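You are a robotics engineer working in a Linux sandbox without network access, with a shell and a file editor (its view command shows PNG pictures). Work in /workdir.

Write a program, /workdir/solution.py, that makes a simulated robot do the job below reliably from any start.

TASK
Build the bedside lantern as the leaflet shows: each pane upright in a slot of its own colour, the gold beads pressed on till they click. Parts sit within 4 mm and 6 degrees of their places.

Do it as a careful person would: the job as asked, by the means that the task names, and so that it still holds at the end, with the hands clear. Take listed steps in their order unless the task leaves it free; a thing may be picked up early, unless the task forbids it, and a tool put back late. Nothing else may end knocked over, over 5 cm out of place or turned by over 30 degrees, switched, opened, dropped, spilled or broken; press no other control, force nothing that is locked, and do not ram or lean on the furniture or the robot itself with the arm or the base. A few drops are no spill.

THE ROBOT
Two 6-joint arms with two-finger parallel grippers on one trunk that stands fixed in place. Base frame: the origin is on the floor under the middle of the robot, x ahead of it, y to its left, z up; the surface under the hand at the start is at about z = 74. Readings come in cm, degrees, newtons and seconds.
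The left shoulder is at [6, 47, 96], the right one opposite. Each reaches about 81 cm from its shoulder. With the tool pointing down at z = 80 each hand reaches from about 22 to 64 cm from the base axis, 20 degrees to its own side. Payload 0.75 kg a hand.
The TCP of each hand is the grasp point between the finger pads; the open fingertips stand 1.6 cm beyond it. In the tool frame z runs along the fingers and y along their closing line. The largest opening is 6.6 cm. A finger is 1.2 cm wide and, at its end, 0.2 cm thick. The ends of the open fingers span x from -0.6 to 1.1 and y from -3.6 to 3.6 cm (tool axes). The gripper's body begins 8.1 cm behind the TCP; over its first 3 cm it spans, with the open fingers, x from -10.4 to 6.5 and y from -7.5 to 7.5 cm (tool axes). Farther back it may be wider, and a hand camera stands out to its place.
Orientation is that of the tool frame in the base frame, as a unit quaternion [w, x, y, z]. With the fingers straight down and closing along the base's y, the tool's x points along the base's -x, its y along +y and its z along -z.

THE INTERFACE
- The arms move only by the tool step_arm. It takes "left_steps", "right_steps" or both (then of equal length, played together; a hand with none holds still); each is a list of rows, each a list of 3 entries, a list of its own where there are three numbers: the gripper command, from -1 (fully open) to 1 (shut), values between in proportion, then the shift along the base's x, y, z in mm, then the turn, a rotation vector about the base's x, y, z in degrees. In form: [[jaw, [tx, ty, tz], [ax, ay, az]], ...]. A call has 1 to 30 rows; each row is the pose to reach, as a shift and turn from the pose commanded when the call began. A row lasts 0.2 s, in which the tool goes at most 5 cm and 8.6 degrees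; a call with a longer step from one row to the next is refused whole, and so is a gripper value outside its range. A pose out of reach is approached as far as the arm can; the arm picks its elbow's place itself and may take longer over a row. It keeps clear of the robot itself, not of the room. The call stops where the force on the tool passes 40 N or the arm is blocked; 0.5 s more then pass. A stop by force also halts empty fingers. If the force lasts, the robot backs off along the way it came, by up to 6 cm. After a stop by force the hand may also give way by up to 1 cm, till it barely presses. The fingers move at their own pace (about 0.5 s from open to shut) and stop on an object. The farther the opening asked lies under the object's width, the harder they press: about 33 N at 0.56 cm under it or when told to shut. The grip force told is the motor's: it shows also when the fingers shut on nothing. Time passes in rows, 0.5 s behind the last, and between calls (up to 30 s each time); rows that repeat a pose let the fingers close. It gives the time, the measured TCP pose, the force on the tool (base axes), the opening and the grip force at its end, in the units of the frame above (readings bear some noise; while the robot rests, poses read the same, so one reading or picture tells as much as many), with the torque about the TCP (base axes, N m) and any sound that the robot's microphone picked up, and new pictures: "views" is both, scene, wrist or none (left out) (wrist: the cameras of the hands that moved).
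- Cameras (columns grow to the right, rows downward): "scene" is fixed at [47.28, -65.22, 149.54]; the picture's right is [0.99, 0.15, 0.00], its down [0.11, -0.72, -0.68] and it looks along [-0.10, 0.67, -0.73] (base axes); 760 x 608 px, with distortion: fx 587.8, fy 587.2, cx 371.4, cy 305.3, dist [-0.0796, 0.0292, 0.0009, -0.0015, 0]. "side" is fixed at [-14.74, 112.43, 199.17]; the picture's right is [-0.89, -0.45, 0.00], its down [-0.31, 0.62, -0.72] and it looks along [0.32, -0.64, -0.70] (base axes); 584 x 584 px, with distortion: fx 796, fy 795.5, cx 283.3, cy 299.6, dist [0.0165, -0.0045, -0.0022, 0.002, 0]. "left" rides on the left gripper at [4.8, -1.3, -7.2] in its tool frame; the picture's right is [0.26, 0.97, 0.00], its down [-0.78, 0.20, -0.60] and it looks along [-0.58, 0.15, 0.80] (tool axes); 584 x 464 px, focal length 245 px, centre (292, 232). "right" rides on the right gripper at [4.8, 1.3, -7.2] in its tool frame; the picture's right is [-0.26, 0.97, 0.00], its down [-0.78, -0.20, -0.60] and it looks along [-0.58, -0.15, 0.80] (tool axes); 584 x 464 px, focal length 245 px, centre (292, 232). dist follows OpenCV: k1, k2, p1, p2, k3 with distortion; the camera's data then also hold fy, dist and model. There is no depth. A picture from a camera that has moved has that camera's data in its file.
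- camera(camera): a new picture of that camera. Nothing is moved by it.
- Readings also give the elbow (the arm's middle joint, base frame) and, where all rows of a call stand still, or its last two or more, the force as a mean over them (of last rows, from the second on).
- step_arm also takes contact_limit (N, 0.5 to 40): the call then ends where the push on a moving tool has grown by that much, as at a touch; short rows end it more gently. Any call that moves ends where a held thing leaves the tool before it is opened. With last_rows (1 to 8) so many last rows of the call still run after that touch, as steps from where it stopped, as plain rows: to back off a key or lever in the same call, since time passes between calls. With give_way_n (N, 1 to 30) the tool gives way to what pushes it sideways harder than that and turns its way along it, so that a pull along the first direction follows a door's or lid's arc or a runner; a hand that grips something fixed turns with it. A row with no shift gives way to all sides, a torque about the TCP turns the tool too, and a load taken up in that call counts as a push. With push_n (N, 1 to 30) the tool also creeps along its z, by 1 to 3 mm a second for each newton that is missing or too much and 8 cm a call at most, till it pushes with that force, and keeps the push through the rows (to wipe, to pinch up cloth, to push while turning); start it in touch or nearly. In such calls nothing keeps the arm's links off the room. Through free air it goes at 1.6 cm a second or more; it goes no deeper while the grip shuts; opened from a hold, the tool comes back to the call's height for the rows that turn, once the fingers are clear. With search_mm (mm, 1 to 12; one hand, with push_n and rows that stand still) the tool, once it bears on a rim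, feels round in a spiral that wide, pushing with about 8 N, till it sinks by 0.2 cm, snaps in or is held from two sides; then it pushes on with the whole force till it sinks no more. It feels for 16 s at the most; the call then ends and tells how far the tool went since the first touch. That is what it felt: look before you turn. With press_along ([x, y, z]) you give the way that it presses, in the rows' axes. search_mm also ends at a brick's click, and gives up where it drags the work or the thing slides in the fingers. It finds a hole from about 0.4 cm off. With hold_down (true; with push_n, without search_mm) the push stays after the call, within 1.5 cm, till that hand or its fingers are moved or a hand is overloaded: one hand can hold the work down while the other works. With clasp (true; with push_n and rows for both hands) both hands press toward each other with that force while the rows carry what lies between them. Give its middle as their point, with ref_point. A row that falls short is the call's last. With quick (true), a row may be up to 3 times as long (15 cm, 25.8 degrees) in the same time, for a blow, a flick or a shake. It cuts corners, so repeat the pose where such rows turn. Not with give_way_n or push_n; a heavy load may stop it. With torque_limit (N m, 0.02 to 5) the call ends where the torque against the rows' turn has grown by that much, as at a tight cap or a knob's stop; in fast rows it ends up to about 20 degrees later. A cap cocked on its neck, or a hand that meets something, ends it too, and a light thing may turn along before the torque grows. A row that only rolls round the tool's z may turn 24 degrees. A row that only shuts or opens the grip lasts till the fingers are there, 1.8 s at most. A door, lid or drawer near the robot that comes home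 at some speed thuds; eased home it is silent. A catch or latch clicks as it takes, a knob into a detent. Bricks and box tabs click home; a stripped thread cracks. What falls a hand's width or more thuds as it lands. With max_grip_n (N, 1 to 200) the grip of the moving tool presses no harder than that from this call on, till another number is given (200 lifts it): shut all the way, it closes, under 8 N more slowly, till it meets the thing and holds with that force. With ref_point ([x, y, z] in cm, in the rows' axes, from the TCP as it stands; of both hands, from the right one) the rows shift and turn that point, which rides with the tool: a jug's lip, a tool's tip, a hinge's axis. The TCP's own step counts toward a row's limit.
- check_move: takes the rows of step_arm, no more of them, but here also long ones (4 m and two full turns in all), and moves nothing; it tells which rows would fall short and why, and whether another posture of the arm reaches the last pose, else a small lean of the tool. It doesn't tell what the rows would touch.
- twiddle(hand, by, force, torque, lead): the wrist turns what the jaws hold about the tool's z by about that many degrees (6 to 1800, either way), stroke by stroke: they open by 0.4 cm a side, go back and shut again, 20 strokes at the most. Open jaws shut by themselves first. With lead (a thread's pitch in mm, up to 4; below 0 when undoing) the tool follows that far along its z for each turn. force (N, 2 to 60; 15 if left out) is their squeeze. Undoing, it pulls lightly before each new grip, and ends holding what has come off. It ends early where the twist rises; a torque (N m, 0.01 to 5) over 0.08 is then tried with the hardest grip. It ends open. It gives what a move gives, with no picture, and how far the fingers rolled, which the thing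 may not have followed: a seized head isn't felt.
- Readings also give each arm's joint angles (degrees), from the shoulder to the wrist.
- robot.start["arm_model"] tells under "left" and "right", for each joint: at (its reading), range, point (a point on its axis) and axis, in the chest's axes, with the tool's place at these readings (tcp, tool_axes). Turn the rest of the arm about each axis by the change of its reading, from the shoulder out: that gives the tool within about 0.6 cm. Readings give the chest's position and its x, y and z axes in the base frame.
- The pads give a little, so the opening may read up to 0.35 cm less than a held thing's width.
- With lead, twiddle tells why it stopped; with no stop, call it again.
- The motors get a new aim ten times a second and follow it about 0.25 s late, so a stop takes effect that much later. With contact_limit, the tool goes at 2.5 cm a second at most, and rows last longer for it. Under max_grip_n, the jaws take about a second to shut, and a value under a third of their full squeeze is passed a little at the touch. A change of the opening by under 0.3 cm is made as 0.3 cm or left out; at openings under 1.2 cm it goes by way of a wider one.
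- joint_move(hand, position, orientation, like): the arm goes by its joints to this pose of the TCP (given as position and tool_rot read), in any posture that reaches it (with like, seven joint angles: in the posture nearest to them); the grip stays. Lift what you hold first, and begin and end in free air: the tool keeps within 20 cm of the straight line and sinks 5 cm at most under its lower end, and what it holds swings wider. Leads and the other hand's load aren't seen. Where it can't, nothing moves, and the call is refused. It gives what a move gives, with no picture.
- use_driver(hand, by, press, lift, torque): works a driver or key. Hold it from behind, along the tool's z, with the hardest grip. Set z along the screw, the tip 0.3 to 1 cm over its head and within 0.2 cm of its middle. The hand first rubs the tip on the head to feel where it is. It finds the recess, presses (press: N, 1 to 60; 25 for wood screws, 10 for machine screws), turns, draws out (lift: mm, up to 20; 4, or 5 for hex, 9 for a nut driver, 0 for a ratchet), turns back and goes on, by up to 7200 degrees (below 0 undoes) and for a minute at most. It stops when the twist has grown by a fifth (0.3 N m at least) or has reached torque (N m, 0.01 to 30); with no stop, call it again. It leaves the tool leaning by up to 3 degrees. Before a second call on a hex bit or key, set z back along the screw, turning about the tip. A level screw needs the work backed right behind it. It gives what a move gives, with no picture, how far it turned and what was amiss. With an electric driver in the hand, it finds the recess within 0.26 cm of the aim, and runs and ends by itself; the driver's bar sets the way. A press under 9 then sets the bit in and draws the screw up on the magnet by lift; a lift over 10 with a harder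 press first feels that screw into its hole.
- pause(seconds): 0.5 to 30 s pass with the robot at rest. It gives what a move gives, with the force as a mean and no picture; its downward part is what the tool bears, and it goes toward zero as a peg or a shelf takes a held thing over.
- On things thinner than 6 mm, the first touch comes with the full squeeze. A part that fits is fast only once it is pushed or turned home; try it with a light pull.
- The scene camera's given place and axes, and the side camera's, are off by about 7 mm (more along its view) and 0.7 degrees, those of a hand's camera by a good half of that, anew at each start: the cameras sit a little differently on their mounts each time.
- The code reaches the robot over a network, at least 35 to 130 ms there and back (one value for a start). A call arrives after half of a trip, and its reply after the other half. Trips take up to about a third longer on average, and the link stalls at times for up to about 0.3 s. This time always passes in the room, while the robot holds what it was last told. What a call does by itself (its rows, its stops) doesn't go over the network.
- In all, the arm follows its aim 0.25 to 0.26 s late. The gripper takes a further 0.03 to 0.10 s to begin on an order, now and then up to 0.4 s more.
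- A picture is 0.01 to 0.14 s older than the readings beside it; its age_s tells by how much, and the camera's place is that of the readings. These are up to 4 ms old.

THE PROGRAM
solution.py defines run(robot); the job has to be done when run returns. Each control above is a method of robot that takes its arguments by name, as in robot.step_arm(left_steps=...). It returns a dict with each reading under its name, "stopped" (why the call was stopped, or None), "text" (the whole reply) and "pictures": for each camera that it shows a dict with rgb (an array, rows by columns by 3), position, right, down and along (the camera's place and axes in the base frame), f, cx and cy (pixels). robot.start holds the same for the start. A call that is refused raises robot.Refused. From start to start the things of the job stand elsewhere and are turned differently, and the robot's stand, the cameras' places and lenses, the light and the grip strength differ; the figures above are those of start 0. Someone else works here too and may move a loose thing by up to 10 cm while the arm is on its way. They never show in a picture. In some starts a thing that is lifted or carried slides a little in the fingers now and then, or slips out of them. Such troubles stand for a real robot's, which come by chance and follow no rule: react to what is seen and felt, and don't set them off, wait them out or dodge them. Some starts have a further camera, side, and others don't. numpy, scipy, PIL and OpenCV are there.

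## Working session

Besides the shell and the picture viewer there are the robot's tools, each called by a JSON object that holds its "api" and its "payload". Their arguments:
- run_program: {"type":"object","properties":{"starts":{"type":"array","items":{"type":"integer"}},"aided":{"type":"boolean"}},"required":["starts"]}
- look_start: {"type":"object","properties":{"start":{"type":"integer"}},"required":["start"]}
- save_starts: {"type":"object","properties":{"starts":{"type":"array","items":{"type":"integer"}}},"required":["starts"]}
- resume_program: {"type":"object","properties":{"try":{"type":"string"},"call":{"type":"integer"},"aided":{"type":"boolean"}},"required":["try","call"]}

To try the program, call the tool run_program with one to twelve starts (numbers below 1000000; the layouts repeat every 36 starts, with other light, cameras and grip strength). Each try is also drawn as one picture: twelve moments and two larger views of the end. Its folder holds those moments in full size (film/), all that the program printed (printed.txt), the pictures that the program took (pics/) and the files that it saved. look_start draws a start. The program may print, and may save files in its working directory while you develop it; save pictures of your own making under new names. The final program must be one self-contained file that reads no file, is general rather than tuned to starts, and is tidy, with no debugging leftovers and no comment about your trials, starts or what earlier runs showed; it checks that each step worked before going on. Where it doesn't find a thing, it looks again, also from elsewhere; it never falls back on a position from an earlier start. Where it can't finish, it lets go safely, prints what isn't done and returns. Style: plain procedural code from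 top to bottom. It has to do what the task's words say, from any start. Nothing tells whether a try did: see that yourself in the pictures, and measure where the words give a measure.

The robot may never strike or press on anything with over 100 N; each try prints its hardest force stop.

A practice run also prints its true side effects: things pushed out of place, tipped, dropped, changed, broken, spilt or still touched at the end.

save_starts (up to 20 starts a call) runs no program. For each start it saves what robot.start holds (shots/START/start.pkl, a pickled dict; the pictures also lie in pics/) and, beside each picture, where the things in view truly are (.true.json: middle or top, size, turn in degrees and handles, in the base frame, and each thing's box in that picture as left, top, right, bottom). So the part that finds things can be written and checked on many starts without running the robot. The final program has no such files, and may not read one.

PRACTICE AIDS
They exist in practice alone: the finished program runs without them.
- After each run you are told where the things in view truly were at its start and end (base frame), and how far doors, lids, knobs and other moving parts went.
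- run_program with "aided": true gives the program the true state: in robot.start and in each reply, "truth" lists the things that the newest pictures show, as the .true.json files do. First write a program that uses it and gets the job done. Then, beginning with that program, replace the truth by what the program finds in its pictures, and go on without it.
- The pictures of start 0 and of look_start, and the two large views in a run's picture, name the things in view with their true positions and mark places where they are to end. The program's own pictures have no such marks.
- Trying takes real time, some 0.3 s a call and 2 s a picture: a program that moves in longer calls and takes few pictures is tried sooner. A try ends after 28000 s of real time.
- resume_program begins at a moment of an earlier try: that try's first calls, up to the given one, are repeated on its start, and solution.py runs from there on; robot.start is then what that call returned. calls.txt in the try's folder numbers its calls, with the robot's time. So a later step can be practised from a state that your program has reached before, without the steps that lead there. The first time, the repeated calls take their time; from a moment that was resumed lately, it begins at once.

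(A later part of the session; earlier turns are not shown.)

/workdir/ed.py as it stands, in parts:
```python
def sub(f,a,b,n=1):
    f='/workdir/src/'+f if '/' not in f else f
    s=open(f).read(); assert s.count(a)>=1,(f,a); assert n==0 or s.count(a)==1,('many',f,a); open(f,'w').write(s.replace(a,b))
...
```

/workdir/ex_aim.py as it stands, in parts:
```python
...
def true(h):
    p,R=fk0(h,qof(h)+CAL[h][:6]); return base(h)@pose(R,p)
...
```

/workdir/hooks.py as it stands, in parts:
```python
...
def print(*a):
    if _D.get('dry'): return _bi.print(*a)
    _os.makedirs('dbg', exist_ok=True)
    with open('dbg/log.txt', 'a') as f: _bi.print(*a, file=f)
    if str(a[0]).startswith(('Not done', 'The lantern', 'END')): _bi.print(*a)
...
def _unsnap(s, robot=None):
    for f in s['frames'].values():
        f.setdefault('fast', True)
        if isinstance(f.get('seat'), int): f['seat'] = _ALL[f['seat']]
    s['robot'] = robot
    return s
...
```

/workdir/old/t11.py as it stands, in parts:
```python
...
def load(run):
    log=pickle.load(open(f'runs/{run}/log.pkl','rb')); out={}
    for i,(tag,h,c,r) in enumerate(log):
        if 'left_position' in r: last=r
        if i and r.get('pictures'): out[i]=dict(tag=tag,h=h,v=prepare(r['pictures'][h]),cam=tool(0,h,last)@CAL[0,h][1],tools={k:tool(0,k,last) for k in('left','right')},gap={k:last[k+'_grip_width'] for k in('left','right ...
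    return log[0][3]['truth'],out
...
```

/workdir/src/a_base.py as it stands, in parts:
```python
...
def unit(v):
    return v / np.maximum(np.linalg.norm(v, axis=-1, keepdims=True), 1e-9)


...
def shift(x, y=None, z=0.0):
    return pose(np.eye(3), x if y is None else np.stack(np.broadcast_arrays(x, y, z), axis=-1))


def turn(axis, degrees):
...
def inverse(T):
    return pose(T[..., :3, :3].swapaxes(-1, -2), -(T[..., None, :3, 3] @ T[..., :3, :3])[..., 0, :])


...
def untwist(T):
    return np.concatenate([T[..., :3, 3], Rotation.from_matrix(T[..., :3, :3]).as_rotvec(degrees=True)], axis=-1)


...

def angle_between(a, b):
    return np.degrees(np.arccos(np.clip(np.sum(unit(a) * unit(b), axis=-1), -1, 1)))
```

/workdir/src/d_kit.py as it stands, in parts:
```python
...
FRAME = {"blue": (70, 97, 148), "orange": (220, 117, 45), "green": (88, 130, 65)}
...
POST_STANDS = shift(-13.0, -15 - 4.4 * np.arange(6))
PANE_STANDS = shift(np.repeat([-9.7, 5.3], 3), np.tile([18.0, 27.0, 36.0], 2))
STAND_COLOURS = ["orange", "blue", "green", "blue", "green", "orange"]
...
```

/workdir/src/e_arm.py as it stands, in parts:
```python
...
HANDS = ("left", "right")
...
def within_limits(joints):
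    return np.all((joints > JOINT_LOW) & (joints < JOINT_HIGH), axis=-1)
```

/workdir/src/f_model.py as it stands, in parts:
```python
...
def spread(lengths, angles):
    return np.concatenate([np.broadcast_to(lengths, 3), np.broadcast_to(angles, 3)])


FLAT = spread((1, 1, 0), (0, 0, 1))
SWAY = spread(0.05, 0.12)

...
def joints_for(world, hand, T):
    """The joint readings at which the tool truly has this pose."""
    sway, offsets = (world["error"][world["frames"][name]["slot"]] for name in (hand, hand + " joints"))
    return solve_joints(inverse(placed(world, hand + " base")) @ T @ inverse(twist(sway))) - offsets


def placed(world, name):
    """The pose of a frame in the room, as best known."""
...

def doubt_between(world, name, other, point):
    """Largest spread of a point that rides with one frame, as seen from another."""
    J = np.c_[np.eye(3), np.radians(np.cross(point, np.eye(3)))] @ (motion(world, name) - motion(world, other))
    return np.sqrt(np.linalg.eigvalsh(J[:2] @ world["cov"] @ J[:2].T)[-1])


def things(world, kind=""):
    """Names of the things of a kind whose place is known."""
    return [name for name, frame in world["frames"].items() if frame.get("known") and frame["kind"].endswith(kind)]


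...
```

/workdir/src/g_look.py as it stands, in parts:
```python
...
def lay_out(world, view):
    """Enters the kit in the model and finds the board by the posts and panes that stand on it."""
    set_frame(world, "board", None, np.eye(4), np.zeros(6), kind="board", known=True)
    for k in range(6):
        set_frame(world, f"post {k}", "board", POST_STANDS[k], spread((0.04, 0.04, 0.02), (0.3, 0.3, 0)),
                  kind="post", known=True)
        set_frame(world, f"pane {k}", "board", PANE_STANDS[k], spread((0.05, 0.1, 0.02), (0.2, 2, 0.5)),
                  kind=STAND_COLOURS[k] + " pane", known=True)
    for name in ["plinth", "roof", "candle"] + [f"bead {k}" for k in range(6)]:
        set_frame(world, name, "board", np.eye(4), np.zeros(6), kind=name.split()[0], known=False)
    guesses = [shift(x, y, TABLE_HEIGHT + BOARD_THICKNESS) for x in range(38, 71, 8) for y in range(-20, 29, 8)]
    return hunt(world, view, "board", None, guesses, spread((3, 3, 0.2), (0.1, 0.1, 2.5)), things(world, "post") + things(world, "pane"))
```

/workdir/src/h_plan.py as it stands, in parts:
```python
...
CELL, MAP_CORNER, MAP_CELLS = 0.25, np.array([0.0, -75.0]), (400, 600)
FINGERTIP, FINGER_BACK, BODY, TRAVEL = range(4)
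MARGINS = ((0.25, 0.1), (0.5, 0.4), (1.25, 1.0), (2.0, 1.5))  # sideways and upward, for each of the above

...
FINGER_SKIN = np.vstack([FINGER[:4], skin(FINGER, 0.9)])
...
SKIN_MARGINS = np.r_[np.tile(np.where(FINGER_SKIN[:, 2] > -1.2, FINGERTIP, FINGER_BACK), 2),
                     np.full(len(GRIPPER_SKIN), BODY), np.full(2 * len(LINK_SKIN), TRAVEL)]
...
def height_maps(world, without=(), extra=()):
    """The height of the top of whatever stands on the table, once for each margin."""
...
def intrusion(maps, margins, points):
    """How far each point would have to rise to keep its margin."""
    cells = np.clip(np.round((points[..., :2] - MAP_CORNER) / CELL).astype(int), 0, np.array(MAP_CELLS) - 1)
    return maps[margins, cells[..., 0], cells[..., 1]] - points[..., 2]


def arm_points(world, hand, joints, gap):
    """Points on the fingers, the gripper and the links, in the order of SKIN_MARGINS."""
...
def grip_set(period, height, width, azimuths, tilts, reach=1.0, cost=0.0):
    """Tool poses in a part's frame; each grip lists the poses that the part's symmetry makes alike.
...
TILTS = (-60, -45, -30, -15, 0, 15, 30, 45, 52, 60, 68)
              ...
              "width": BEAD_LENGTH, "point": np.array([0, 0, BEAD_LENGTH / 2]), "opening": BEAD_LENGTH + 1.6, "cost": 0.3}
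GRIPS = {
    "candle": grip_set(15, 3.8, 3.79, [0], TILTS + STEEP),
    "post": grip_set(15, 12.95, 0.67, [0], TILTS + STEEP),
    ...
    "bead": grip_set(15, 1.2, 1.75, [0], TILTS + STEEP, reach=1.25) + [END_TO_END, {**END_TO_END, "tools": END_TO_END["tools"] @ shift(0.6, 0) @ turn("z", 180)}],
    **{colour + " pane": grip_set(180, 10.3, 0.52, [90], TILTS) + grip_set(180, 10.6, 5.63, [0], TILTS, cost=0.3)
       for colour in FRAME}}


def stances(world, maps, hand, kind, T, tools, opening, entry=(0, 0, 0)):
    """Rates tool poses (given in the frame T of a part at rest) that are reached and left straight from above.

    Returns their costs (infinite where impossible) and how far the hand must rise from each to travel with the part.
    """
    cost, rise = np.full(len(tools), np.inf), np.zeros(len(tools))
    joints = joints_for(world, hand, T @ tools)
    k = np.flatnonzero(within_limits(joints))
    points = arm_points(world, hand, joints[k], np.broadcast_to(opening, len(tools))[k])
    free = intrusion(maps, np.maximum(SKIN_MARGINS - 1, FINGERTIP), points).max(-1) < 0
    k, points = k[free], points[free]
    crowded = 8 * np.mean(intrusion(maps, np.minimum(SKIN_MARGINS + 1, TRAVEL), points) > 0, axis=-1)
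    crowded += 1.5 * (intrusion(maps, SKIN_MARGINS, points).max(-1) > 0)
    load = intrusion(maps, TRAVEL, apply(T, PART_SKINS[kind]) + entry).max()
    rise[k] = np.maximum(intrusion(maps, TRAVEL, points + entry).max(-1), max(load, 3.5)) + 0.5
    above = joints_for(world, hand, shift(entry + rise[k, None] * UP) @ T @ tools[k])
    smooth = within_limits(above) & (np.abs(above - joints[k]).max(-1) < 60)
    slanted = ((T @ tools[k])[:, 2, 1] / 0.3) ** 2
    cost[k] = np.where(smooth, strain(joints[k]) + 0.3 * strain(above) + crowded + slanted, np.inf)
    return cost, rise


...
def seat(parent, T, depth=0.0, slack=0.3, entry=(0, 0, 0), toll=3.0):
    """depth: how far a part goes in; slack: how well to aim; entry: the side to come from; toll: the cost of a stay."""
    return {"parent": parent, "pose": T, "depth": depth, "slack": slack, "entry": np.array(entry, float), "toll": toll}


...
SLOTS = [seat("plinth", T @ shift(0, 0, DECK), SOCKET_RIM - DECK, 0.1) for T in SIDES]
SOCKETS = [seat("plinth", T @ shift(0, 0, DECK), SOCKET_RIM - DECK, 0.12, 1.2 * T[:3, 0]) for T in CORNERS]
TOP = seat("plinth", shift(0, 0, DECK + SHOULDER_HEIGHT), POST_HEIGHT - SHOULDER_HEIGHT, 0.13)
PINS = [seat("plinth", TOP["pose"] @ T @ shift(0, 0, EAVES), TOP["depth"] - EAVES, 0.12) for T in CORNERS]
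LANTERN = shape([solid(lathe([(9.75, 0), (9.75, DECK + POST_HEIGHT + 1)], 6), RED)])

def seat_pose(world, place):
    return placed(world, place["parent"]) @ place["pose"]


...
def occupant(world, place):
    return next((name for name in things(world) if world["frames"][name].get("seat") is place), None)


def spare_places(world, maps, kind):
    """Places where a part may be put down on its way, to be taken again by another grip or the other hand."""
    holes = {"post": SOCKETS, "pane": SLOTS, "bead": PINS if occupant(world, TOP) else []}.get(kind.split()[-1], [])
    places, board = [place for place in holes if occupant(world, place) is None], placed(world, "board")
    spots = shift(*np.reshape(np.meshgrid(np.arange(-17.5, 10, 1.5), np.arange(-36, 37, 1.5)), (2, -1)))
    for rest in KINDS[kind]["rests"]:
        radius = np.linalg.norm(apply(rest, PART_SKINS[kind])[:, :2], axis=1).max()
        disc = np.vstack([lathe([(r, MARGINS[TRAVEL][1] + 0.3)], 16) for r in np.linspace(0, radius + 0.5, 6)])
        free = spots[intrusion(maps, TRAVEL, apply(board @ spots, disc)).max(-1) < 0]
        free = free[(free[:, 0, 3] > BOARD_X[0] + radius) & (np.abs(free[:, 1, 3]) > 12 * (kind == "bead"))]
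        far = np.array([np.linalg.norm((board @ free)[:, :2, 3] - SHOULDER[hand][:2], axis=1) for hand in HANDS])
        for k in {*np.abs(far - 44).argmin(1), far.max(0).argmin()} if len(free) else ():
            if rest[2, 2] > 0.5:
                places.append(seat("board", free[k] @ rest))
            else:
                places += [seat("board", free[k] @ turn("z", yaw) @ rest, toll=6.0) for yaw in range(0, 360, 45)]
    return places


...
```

```bash
cd /workdir && cat m7.py | head -30; python3 - <<'E'
import json
d=json.load(open('shots/4/pics/000_scene.true.json'))
t=d if isinstance(d,list) else d.get('things',d)
for x in (t if isinstance(t,list) else t.items()): print(str(x)[:230])
E
ls runs | tail -12; ls runs/018_start0; cat dry.py; cat dall.sh
```

```text
# pane releases: hand offset from the slot plane at each stage
from vl import *
import re
np.set_printoptions(precision=2)
for run in sys.argv[1:]:
    d=f'runs/{run}'; L=pickle.load(open(d+'/dbg/moves.pkl','rb')); T=open(d+'/dbg/log.txt').read().split('\n')
    for i,l in enumerate(T):
        m=re.match(r' put (pane \d) \[(.*?)\]',l)
        if not m: continue
        lean=float(m[2].split()[4]); low=[int(re.search(r'#(\d+)',x)[1]) for x in T[:i] if ' lower ' in x][-1]
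        c=min(int(f[-8:-4]) for f in glob.glob(d+'/dbg/look*.pkl') if int(f[-8:-4])>low)
        w=lib._unsnap(pickle.load(open(d+f'/dbg/look{c:04d}.pkl','rb'))[0]); S=placed(w,m[1])
        c0=max(int(f[-8:-4]) for f in glob.glob(d+'/dbg/look*.pkl') if int(f[-8:-4])<low)
        w0=lib._unsnap(pickle.load(open(d+f'/dbg/look{c0:04d}.pkl','rb'))[0]); h=w0['frames'][m[1]]['parent']; G=inverse(placed(w0,h))@placed(w0,m[1]); o=''
        for cc,hh,cmd,q,F,gap,_ in L:
            if low<=cc<c and hh==h:
                w0[h]['joints']=q; P=inverse(S)@placed(w0,h)@G
                o+=' | g%.2f top %.2f foot %.2f z %.2f'%(gap,apply(P,(0,0,10.3))[0],P[0,3],P[2,3]) if cc in(low,low+1,low+4) else ''
        print('%s #%d w%.1f lean %5.1f'%(m[1],low,w0[h]['grip']['width'],lean),o)
{'name': 'lantern plinth', 'centre': [46.5, -2.0, 76.5], 'size': [19.6, 17.0, 3.8], 'yaw': -90.0, 'tilt': 0, 'foot_top_z': [74.6, 78.4], 'box': [295, 251, 398, 332]}
{'name': 'electric candle', 'centre': [56.8, -18.8, 78.0], 'size': [3.8, 3.8, 6.8], 'yaw': 77.0, 'tilt': 0, 'foot_top_z': [74.6, 81.4], 'box': [333, 193, 354, 225]}
{'name': 'lantern post', 'centre': [33.5, -17.0, 81.7], 'size': [1.7, 1.7, 14.2], 'yaw': -90.0, 'tilt': 0, 'foot_top_z': [74.6, 88.8], 'box': [441, 215, 454, 266]}
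{'name': 'lantern post', 'centre': [33.5, -21.4, 81.7], 'size': [1.7, 1.7, 14.2], 'yaw': -90.0, 'tilt': 0, 'foot_top_z': [74.6, 88.8], 'box': [452, 200, 466, 251]}
{'name': 'lantern post', 'centre': [33.5, -25.8, 81.7], 'size': [1.7, 1.7, 14.2], 'yaw': -90.0, 'tilt': 0, 'foot_top_z': [74.6, 88.8], 'box': [463, 185, 476, 236]}
{'name': 'lantern post', 'centre': [33.5, -30.2, 81.7], 'size': [1.7, 1.7, 14.2], 'yaw': -90.0, 'tilt': 0, 'foot_top_z': [74.6, 88.8], 'box': [473, 170, 487, 222]}
{'name': 'lantern post', 'centre': [33.5, -34.6, 81.7], 'size': [1.7, 1.7, 14.2], 'yaw': -90.0, 'tilt': 0, 'foot_top_z': [74.6, 88.8], 'box': [483, 157, 497, 208]}
{'name': 'lantern post', 'centre': [33.5, -39.0, 81.7], 'size': [1.7, 1.7, 14.2], 'yaw': -90.0, 'tilt': 0, 'foot_top_z': [74.6, 88.8], 'box': [492, 144, 506, 195]}
{'name': 'green pane', 'centre': [36.8, 34.0, 80.4], 'size': [5.7, 0.5, 11.6], 'yaw': -90.0, 'tilt': 2, 'foot_top_z': [74.6, 86.3], 'box': [253, 430, 284, 495]}
{'name': 'blue pane', 'centre': [36.8, 25.0, 80.4], 'size': [5.7, 0.5, 11.6], 'yaw': -90.0, 'tilt': 2, 'foot_top_z': [74.6, 86.3], 'box': [290, 383, 315, 448]}
{'name': 'orange pane', 'centre': [36.8, 16.0, 80.4], 'size': [5.7, 0.5, 11.6], 'yaw': -90.0, 'tilt': 2, 'foot_top_z': [74.6, 86.3], 'box': [323, 357, 342, 405]}
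{'name': 'green pane', 'centre': [51.8, 25.0, 80.4], 'size': [5.7, 0.5, 11.6], 'yaw': -90.0, 'tilt': 2, 'foot_top_z': [74.6, 86.3], 'box': [207, 341, 240, 407]}
{'name': 'blue pane', 'centre': [51.8, 16.0, 80.4], 'size': [5.7, 0.5, 11.6], 'yaw': -90.0, 'tilt': 2, 'foot_top_z': [74.6, 86.3], 'box': [243, 304, 271, 366]}
{'name': 'orange pane', 'centre': [51.8, 34.0, 80.4], 'size': [5.7, 0.5, 11.6], 'yaw': -90.0, 'tilt': 2, 'foot_top_z': [74.6, 86.3], 'box': [170, 384, 208, 450]}
{'name': 'lantern roof', 'centre': [51.5, -34.6, 77.4], 'size': [18.8, 16.6, 5.7], 'yaw': 97.0, 'tilt': 0, 'foot_top_z': [74.6, 80.3], 'box': [360, 152, 448, 211]}
{'name': 'gold bead', 'centre': [35.0, 5.1, 75.4], 'size': [1.8, 1.8, 2.4], 'yaw': 26.0, 'tilt': 90, 'foot_top_z': [74.3, 76.6], 'box': [378, 339, 384, 349]}
015_start0
016_start0
017_start1
017_start14
017_start18
017_start20
017_start4
017_start9
018_start0
018_start14
018_start17
018_start29
calls.txt
dbg
film
film.png
pics
printed.txt
solution.py
# kinematic dry run: true layout, perfect robot, no pictures
from lib import *
import lib
exec(open('hooks.py').read(),lib.__dict__)
class Bot:
    class Refused(Exception): pass
    def __init__(s,d):
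        s.start=d; s.T={}; s.gap={h:6.6 for h in HANDS}; s.t=0; s.pics=0; s.lead={h:np.zeros(6) for h in HANDS}
        for h in HANDS:
            w,x,y,z=d[h+'_tool_rot']; s.T[h]=pose(Rotation.from_quat([x,y,z,w]).as_matrix(),d[h+'_position']-SHOULDER[h])
    def rep(s):
        o=dict(stopped=None,text='left click',time_s=s.t)
        for h,T in s.T.items():
            q=Rotation.from_matrix(T[:3,:3]).as_quat(); o.update({h+'_position':T[:3,3]+SHOULDER[h],h+'_tool_rot':[q[3],*q[:3]],h+'_grip_width':s.gap[h],h+'_contact_force':[0,0,0]})
        return o
    def joint_move(s,hand,position,orientation):
        w,x,y,z=orientation; s.T[hand]=pose(Rotation.from_quat([x,y,z,w]).as_matrix(),position-SHOULDER[hand]); s.t+=1.5; return s.rep()
    def step_arm(s,**k):
        for h in HANDS:
            if h+'_steps' in k:
                R=k[h+'_steps']; a=np.array([[0]*6]+[r[1]+r[2] for r in R]); a[:,:3]/=10; P=twist(a)
                dd=np.linalg.norm(np.diff(a[:,:3],axis=0),axis=1).max(); da=np.linalg.norm(untwist(inverse(P[:-1])@P[1:])[:,3:],axis=1).max()
                if dd>5 or da>8.6: print('LONG',dd,da)
                s.T[h]=pose(P[-1,:3,:3]@s.T[h][:3,:3],s.T[h][:3,3]+a[-1,:3]); s.t+=.2*len(R)+.6
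                s.gap[h]=(1-R[-1][0])*3.3 if R[-1][0]<1 else s.width
        return s.rep()
def dry(n,seed=0):
    d=start_of(n); bot=Bot(d); lib._D.update(dry=True,calls=0); lib.lead_for=lambda j,w:np.zeros(6)
    def look(world,camera,unsure=()): bot.pics+=1; return {k:(.7,50) for k in things(world)}
    def survey(w):
        v=mkview(d['pictures']['scene'],'scene'); lay_out(w,v)
        B=true_board(d['truth']); set_frame(w,'board',None,B,np.zeros(6))
        for t in d['truth']:
            for k in('plinth','candle','roof'):
                if k in t['name']: set_frame(w,k,'board',inverse(B)@shift(t['centre'][0],t['centre'][1],74.6)@turn('z',t['yaw']+90),np.zeros(6),known=True)
        for rep in range(2):
            for c in d['pictures']: v=mkview(d['pictures'][c],c); study(w,v,[]); discover(w,v)
        rg=np.random.default_rng(n+seed)
        for k in missing(w):
            while True:
                x,y=rg.uniform(-22,-8),rg.uniform(-40,40)
                T=shift(x,y,ground_height(x,y))@turn('z',rg.uniform(0,360))@lying(.875,1.15)
                if abs(x+20)>1.3 and intrusion(height_maps(w),BODY,apply(B@T,PART_SKINS['bead'])+(0,0,1.3)).max()<0: break
            set_frame(w,k,'board',T,np.zeros(6),known=True,seat=None)
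        P={k:inverse(placed(w,'board'))@placed(w,k) for k in things(w,'bead')}; w['error']*=0
        for k,T in P.items(): set_frame(w,k,'board',T,np.zeros(6))
        for h in HANDS: follow(w,h,through([w[h]['joints'],PARKED[h]]))
        for h in HANDS:
            for wish in SURVEY: survey_view(w,h,*wish)
            park(w,h)
    def take(world,hand,name,grip): bot.width=grip['width']; return take0(world,hand,name,grip)
    lib.look,lib.survey,lib.take=look,survey,take
    lib.run(bot); print('END',n,'t',round(bot.t),'pics',bot.pics,'calls',lib._D['calls'])
take0=lib.take
if __name__=='__main__':
    for n in map(int,sys.argv[1:]): dry(n)
export OMP_NUM_THREADS=1 OPENBLAS_NUM_THREADS=1
mkdir -p /tmp/dry; echo "$@" | tr ' ' '\n' | xargs -P2 -I{} sh -c 'python3 dry.py {} > /tmp/dry/{}.txt 2>&1'
for n in "$@"; do python3 - $n <<'PY'
import sys,re
n=sys.argv[1]; t=open(f'/tmp/dry/{n}.txt').read()
P=re.findall(r' plan (\w+)\s?\d? cost (\S+) (\w)\w+ width (\S+) tilt (\S+) -> (\S+)',t)
hard=' '.join(f"{k[:2]}{h}{ti}{'e' if w=='2.37' else ''}:{float(c):.0f}>{d[:6]}" for k,c,h,w,ti,d in P if float(c)>3)
print(n,len(P),'trouble',t.count('Trouble'),re.findall(r'Not done.*|Error.*',t),re.findall(r'END t=\d+',t),hard[:200])
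PY
done
```

```bash
cd /workdir && export OMP_NUM_THREADS=1 OPENBLAS_NUM_THREADS=1; cat lib.py vl.py vz.py | head -70; python3 - <<'E'
from lib import *
import glob,pickle,json
np.set_printoptions(precision=2,suppress=True,linewidth=200)
for r in ['017_start1','017_start9','017_start14','018_start0']:
    f=sorted(glob.glob(f'runs/{r}/dbg/step*.pkl'))[0]; w=pickle.load(open(f,'rb'))
    E=np.array([w['error'][w['frames'][f'pane {k}']['slot']] for k in range(6)])
    print(r,'x',E[:,0],'lean',E[:,4],'y',E[:,1])
from collections import Counter
c=Counter()
for n in range(36):
    d=json.load(open(f'shots/{n}/pics/000_scene.true.json')); t=d if isinstance(d,list) else d.get('things',d)
    c.update(x['tilt'] for x in t if 'pane' in x['name'])
print(c)
E
```

```text
import pickle,glob,sys,time,json,os
for _f in sorted(glob.glob('/workdir/src/*.py')): exec(compile(open(_f).read(),_f,'exec'))
np.set_printoptions(linewidth=200,suppress=True,precision=2)
class Still:
    def __init__(s,start): s.start=start
def start_of(n):
    d=pickle.load(open(f'/workdir/shots/{n}/start.pkl','rb'))
    d['truth']=max((json.load(open(f))['things'] for f in glob.glob(f'/workdir/shots/{n}/pics/*.true.json')),key=len); return d
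def mkview(p,c): v=prepare(p); v['camera']=c+' camera'; return v
def overlay(world,view,scale=1,wanted=None):
    im=cv2.resize(np.clip(255*(view['rgb']/255)**.8,0,255).astype(np.uint8)[...,::-1],None,fx=scale,fy=scale,interpolation=cv2.INTER_CUBIC).copy()
    s=samples(world,view,wanted or things(world),3,400)
    if s is not None:
        o,l=edge_candidates(view,s,2); w=(l*np.exp(-.5*(o/.9)**2)).sum(1)
        for i,(p,n) in enumerate(zip(s['pixel'],s['normal'])):
            t=np.array([n[1],-n[0]])*.7
            cv2.line(im,tuple((((p-t+.5)*scale-.5)*16).astype(int)),tuple((((p+t+.5)*scale-.5)*16).astype(int)),(0,255,0) if w[i]>.15 else (255,0,255),1,cv2.LINE_AA,4)
    return im[::-1,::-1].copy() if view['camera'][0] in 'lr' else im
def grid(ims,cols,out='/workdir/v/a.png'):
    H=max(i.shape[0] for i in ims);W=max(i.shape[1] for i in ims)
    ims=[np.pad(i,((0,H-i.shape[0]),(0,W-i.shape[1]),(0,0))) for i in ims]
    while len(ims)%cols: ims.append(ims[0]*0)
    cv2.imwrite(out,np.vstack([np.hstack(ims[i:i+cols]) for i in range(0,len(ims),cols)]))
def true_board(tr):
    posts=[t for t in tr if t['name']=='lantern post']; panes=[t for t in tr if 'pane' in t['name']]
    A=np.vstack([POST_STANDS[:,:2,3],PANE_STANDS[:,:2,3]])[[0,1,2,3,4,5,8,7,6,10,9,11]]
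    Bp=np.array([t['centre'][:2] for t in posts+panes])
    a0,b0=A.mean(0),Bp.mean(0); H=(A-a0).T@(Bp-b0); yaw=np.degrees(np.arctan2(H[0,1]-H[1,0],H[0,0]+H[1,1]))
    return shift(b0[0],b0[1],74.6)@turn('z',yaw)@shift(-a0[0],-a0[1])
def fs(f): return ' '.join('%s:%.2f/%d'%(k.replace(' ',''),*v) for k,v in sorted(f.items()))
def DEBUG(*a): pass
# python3 vl.py RUN CALL... : replays study() on these looks and draws overlays (option -z name: zoom on thing; -n no overlay)
from lib import *
import lib
exec(open('hooks.py').read().split('def DEBUG')[0],lib.__dict__); lib._D['dry']=True
def load_look(run,c):
    d=glob.glob(f'/workdir/runs/{run}*')[0]
    s,pic,cam,unsure=pickle.load(open(f'{d}/dbg/look{c:04d}.pkl','rb')); w=lib._unsnap(s)
    num=lambda x:int(os.path.basename(x).split('_')[0])
    pics=sorted([x for x in glob.glob(f'{d}/pics/*.png') if num(x)>0],key=num)
    L=sorted(glob.glob(f'{d}/dbg/look*.pkl')); f=[pics[L.index(f'{d}/dbg/look{c:04d}.pkl')-len(L)]]; assert cam.split()[0] in f[0]
    pic=dict(pic,rgb=cv2.imread(f[0])[...,::-1]); v=prepare(pic); v['camera']=cam
    return w,v,unsure
if __name__=='__main__':
    a=sys.argv[1:]; z=None; sc=1.0
    if '-z' in a: i=a.index('-z'); z=a[i+1]; del a[i:i+2]
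    if '-s' in a: i=a.index('-s'); sc=float(a[i+1]); del a[i:i+2]
    plain='-n' in a; a=[x for x in a if x!='-n']
    ims=[]
    for c in a[1:]:
        plain=c.endswith('n'); c=c.rstrip('n'); w,v,unsure=load_look(a[0],int(c)); f=study(w,v,unsure); print(c,v['camera'],fs(f))
        k=3 if z else sc
        im=overlay(w,v,k,['board'][:0] or None) if not plain else None
        if plain:
            im=cv2.resize(np.clip(255*(v['rgb']/255)**.8,0,255).astype(np.uint8)[...,::-1],None,fx=k,fy=k,interpolation=cv2.INTER_CUBIC)
            if v['camera'][0] in 'lr': im=im[::-1,::-1].copy()
        if z:
            p=project(v,placed(w,v['camera']),apply(placed(w,z),middle_of(w,z)))[0]*k
            if v['camera'][0] in 'lr': p=np.array(im.shape[1::-1])-p
            R=int(300*sc); im=np.pad(im,((2*R,2*R),(2*R,2*R),(0,0))); x,y=(np.clip(p,-R,np.array(im.shape[1::-1])-3*R)+2*R).astype(int); im=im[y-R:y+R,x-R:x+R].copy()
        cv2.putText(im,c,(4,16),0,.6,(255,255,255),2); ims.append(im)
    grid(ims,min(len(ims),2 if ims[0].shape[1]>500 else 3))
# vz.py RUN CALL thing x y z [half px] ... : zoomed raw crop round a point of a thing
from vl import *
a=sys.argv[1:]; ims=[]
while a:
    run,c,name,x,y,z,R=a[:7]; a=a[7:]; R=int(R)
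    w,v,u=load_look(run,int(c)); study(w,v,u); p=project(v,placed(w,v['camera']),apply(placed(w,name),np.array([x,y,z],float)))[0]
    im=cv2.getRectSubPix(np.clip(255*(v['rgb']/255)**.7,0,255).astype(np.uint8),(2*R,2*R),tuple(map(float,p)))[...,::-1]
    im=cv2.resize(im,(480,480),interpolation=cv2.INTER_CUBIC); ims.append(im[::-1,::-1] if v['camera'][0] in 'lr' else im)
017_start1 x [0.15 0.14 0.11 0.1  0.07 0.07] lean [-2.3  -2.34 -2.24 -2.2  -2.14 -2.25] y [-0.03 -0.04 -0.07 -0.02 -0.04 -0.07]
017_start9 x [0.16 0.13 0.12 0.1  0.07 0.08] lean [-2.22 -2.15 -2.13 -2.07 -1.98 -2.13] y [-0.04 -0.05 -0.07 -0.02 -0.04 -0.07]
017_start14 x [0.17 0.13 0.1  0.09 0.05 0.07] lean [-2.42 -2.27 -2.17 -2.15 -2.03 -2.24] y [-0.03 -0.06 -0.07 -0.02 -0.04 -0.08]
018_start0 x [0.17 0.12 0.11 0.1  0.06 0.06] lean [-2.28 -2.1  -2.05 -2.12 -1.99 -2.06] y [ 0.01 -0.01 -0.04  0.02 -0.01 -0.06]
Counter({2: 216})
```

```bash
cd /workdir && export OMP_NUM_THREADS=1 OPENBLAS_NUM_THREADS=1; cat why.py; cat ed.py; cat > /tmp/t18.py <<'E'
from vl import *
f=sorted(glob.glob('runs/017_start18/dbg/step*.pkl'))[-1]
w=lib._unsnap(pickle.load(open(f,'rb')))
for hand in HANDS:
    name=w[hand]['holds']
    if name:
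        maps=height_maps(w); place=SLOTS[2]
        turns = turn("z", np.arange(0, 360, 180)); tools = turns @ inverse(placed(w, name)) @ placed(w, hand)
        print(untwist(inverse(w[hand]['grip']['tools'])@tools[0]))
        T=seat_pose(w,place); q=joints_for(w,hand,T@tools); print(q, within_limits(q))
        pts=arm_points(w,hand,q,np.full(2,w[hand]['grip']['opening']))
        I=intrusion(maps,np.maximum(SKIN_MARGINS-1,0),pts); print(I.max(-1), I.argmax(-1), len(FINGER_SKIN))
        print(joints_for(w,hand,shift(0,0,14)@T@tools))
        print([ (k,untwist(inverse(placed(w,'plinth')@w['frames'][k]['pose'])@placed(w,k))[4].round(1)) for k in things(w,'pane') if w['frames'][k]['parent']=='plinth'])
E
PYTHONPATH=. python3 /tmp/t18.py
```

```text
# why are stances infeasible: python3 why.py X Y  (plinth position) for beads on all pins
from lib import *
def built(x,y,upto='roof'):
    w=new_world(Still(start_of(0))); set_frame(w,'board',None,shift(x,y,74.6),np.zeros(6),kind='board',known=True)
    set_frame(w,'plinth','board',np.eye(4),np.zeros(6),kind='plinth',known=True)
    for i,step in enumerate(STEPS[:{'none':0,'candle':1,'pane':2,'post':3,'roof':4}[upto]]):
        for j,(k,p) in enumerate(step): set_frame(w,f'{k} {j}','plinth',p['pose'],np.zeros(6),kind=k,known=True,seat=p,fast=True)
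    return w
if __name__=='__main__':
  w=built(float(sys.argv[1]),float(sys.argv[2])); maps=height_maps(w)
  for pi in map(int,sys.argv[3:]):
    T=seat_pose(w,PINS[pi]); print('pin',pi,T[:3,3])
    for g,t in zip(GRIPS['bead'],TILTS+STEEP):
        for h in HANDS:
            J=joints_for(w,h,T@g['tools']); ok=within_limits(J)
            if not ok.any(): continue
            P=arm_points(w,h,J[ok],np.full(ok.sum(),g['opening'])); I=intrusion(maps,np.maximum(SKIN_MARGINS-1,0),P); fr=I.max(-1)<0
            c,r=stances(w,maps,h,'bead',T,g['tools'],g['opening'])
            k=I.max(-1).argmin(); wp=apply(inverse((T@g['tools'])[ok][k]),P[k,I[k].argmax()])
            print(' tilt',t,h,'ik',ok.sum(),'free',fr.sum(),'fin',np.isfinite(c).sum(),'cost %.1f'%c.min(),'best intr %.1f'%I[k].max(),wp.round(1),'q',J[ok][k].round(0),'rise',r.max().round(1))
def sub(f,a,b,n=1):
    f='/workdir/src/'+f if '/' not in f else f
    s=open(f).read(); assert s.count(a)>=1,(f,a); assert n==0 or s.count(a)==1,('many',f,a); open(f,'w').write(s.replace(a,b))
def put_def(f,name,text):
    """replace top-level def"""
    import re
    f='/workdir/src/'+f; s=open(f).read(); m=re.search(r'^def %s\(.*?(?=^\S|\Z)'%name,s,re.S|re.M); assert m,name
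    tail=m.group(0)[len(m.group(0).rstrip('\n')):]
    open(f,'w').write(s[:m.start()]+(text.strip('\n')+tail if text.strip() else '')+s[m.end():])Traceback (most recent call last):
  File "/tmp/t18.py", line 1, in <module>
    from vl import *
  File "/workdir/vl.py", line 2, in <module>
    from lib import *
  File "/workdir/lib.py", line 2, in <module>
    for _f in sorted(glob.glob('/workdir/src/*.py')): exec(compile(open(_f).read(),_f,'exec'))
                                                      ~~~~^^^^^^^^^^^^^^^^^^^^^^^^^^^^^^^^^^^^
  File "/workdir/src/a_base.py", line 6, in <module>
    import cv2
ModuleNotFoundError: No module named 'cv2'
```

```bash
cd /workdir && export OMP_NUM_THREADS=1 OPENBLAS_NUM_THREADS=1; cp /tmp/t18.py tmp.py; python3 tmp.py
```

```text
[[ -0.09   0.03   0.13   0.06   0.87  -0.08]
 [  0.2   -0.03   0.05  45.26   0.13 174.16]]
[[ -49.02   67.83   11.15    0.29  114.78 -167.99]
 [ -46.78   36.01   71.7    -6.83   58.55   15.09]] [False  True]
[-0.68  0.44] [119  51] 142
[[ -48.98   55.69   11.15    0.68  126.91 -167.2 ]
 [ -46.74   32.71   50.37   -6.24   83.13   13.35]]
[('pane 0', np.float64(0.5)), ('pane 1', np.float64(1.0)), ('pane 3', np.float64(4.9)), ('pane 4', np.float64(-5.0)), ('pane 5', np.float64(-4.7))]
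```

```bash
cd /workdir && cp -r src old/src_v2 && cat > tmp.py <<'E'
from ed import *
sub('a_base.py','''def angle_between(a, b):
    return np.degrees(np.arccos(np.clip(np.sum(unit(a) * unit(b), axis=-1), -1, 1)))
''','''def angle_between(a, b):
    return np.degrees(np.arccos(np.clip(unit(a) @ unit(b), -1, 1)))
''')
sub('d_kit.py','np.repeat([-9.7, 5.3], 3)','np.repeat([-9.5, 5.5], 3)')
sub('g_look.py','spread((0.05, 0.1, 0.02), (0.2, 2, 0.5))','spread((0.04, 0.1, 0.02), (0.2, 2.5, 0.5))')
sub('f_model.py','FLAT = spread((1, 1, 0), (0, 0, 1))\n','')
s=open('src/f_model.py').read(); i=s.index('def doubt_between'); j=s.index('def things'); open('hooks.py','a').write(s[i:j]); open('src/f_model.py','w').write(s[:i]+s[j:])
# margins
sub('h_plan.py','''FINGERTIP, FINGER_BACK, BODY, TRAVEL = range(4)
MARGINS = ((0.25, 0.1),''','''BARE, FINGERTIP, FINGER_BACK, BODY, TRAVEL = range(5)
MARGINS = ((0, 0), (0.25, 0.1),''')
sub('h_plan.py','''    free = intrusion(maps, np.maximum(SKIN_MARGINS - 1, FINGERTIP), points).max(-1) < 0
    k, points = k[free], points[free]
    crowded = 8 * np.mean(intrusion(maps, np.minimum(SKIN_MARGINS + 1, TRAVEL), points) > 0, axis=-1)
    crowded += 1.5 * (intrusion(maps, SKIN_MARGINS, points).max(-1) > 0)
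''','''    free = intrusion(maps, np.maximum(SKIN_MARGINS - 2, BARE), points).max(-1) < 0
    k, points = k[free], points[free]
    crowded = 8 * np.mean(intrusion(maps, np.minimum(SKIN_MARGINS + 1, TRAVEL), points) > 0, axis=-1)
    for margins, toll in ((SKIN_MARGINS, 1.5), (np.maximum(SKIN_MARGINS - 1, FINGERTIP), 15)):
        crowded += toll * (intrusion(maps, margins, points).max(-1) > 0)
''')
sub('h_plan.py','''    **{colour + " pane": grip_set(180, 10.3, 0.52, [90], TILTS) + grip_set(180, 10.6, 5.63, [0], TILTS, cost=0.3)
       for colour in FRAME}}
''','''    **{colour + " pane": PANE_GRIPS for colour in FRAME}}
''')
sub('h_plan.py','GRIPS = {\n','''PANE_GRIPS = grip_set(180, 10.3, 0.52, [90], TILTS) + grip_set(180, 10.6, 5.63, [0], TILTS, cost=0.3)
for tilt, reach in ((60, 1.82), (75, 1.67), (90, 1.54), (105, 1.67)):  # by the very tips, as for a pane that lies flat
    PANE_GRIPS += grip_set(180, 10.0, 5.63, [0], [tilt], reach, cost=2.0)
GRIPS = {
''')
sub('h_plan.py','''LANTERN = shape''','''STANDS = {"post": [seat("board", T, 1.68, 0.12) for T in POST_STANDS],
          "pane": [seat("board", T, 1.2, 0.1) for T in PANE_STANDS]}
LANTERN = shape''')
sub('h_plan.py','''    holes = {"post": SOCKETS, "pane": SLOTS, "bead": PINS if occupant(world, TOP) else []}.get(kind.split()[-1], [])
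    places, board = [place for place in holes if occupant(world, place) is None], placed(world, "board")
''','''    holes = {"post": SOCKETS + STANDS["post"], "pane": SLOTS + STANDS["pane"], "bead": PINS if occupant(world, TOP) else []}
    places = [place for place in holes.get(kind.split()[-1], []) if occupant(world, place) is None]
    board = placed(world, "board")
''')
E
python3 tmp.py && grep -n "lay_out\|def " src/g_look.py | head -40
```

```text
8:def samples(world, view, wanted, spacing, most):
25:def sweep(world, view, wanted):
48:def absorb(world, view, wanted):
78:def hunt(world, view, name, parent, guesses, doubt, along=()):
92:def middle_of(world, name):
97:def allow_slip(world, name, amount):
109:def poor(fit):
113:def good(fit):
117:def study(world, view, unsure=()):
135:def weigh_ends(world, view, name):
152:def open_ground(world, view):
165:def colour_distance(colours, rgb):
169:def colour_spots(world, view, ground, kind):
184:def ground_height(x, y):
189:def resting_guesses(world, name, eye, ray):
201:def missing(world, kind=""):
205:def discover(world, view):
230:def lay_out(world, view):
```

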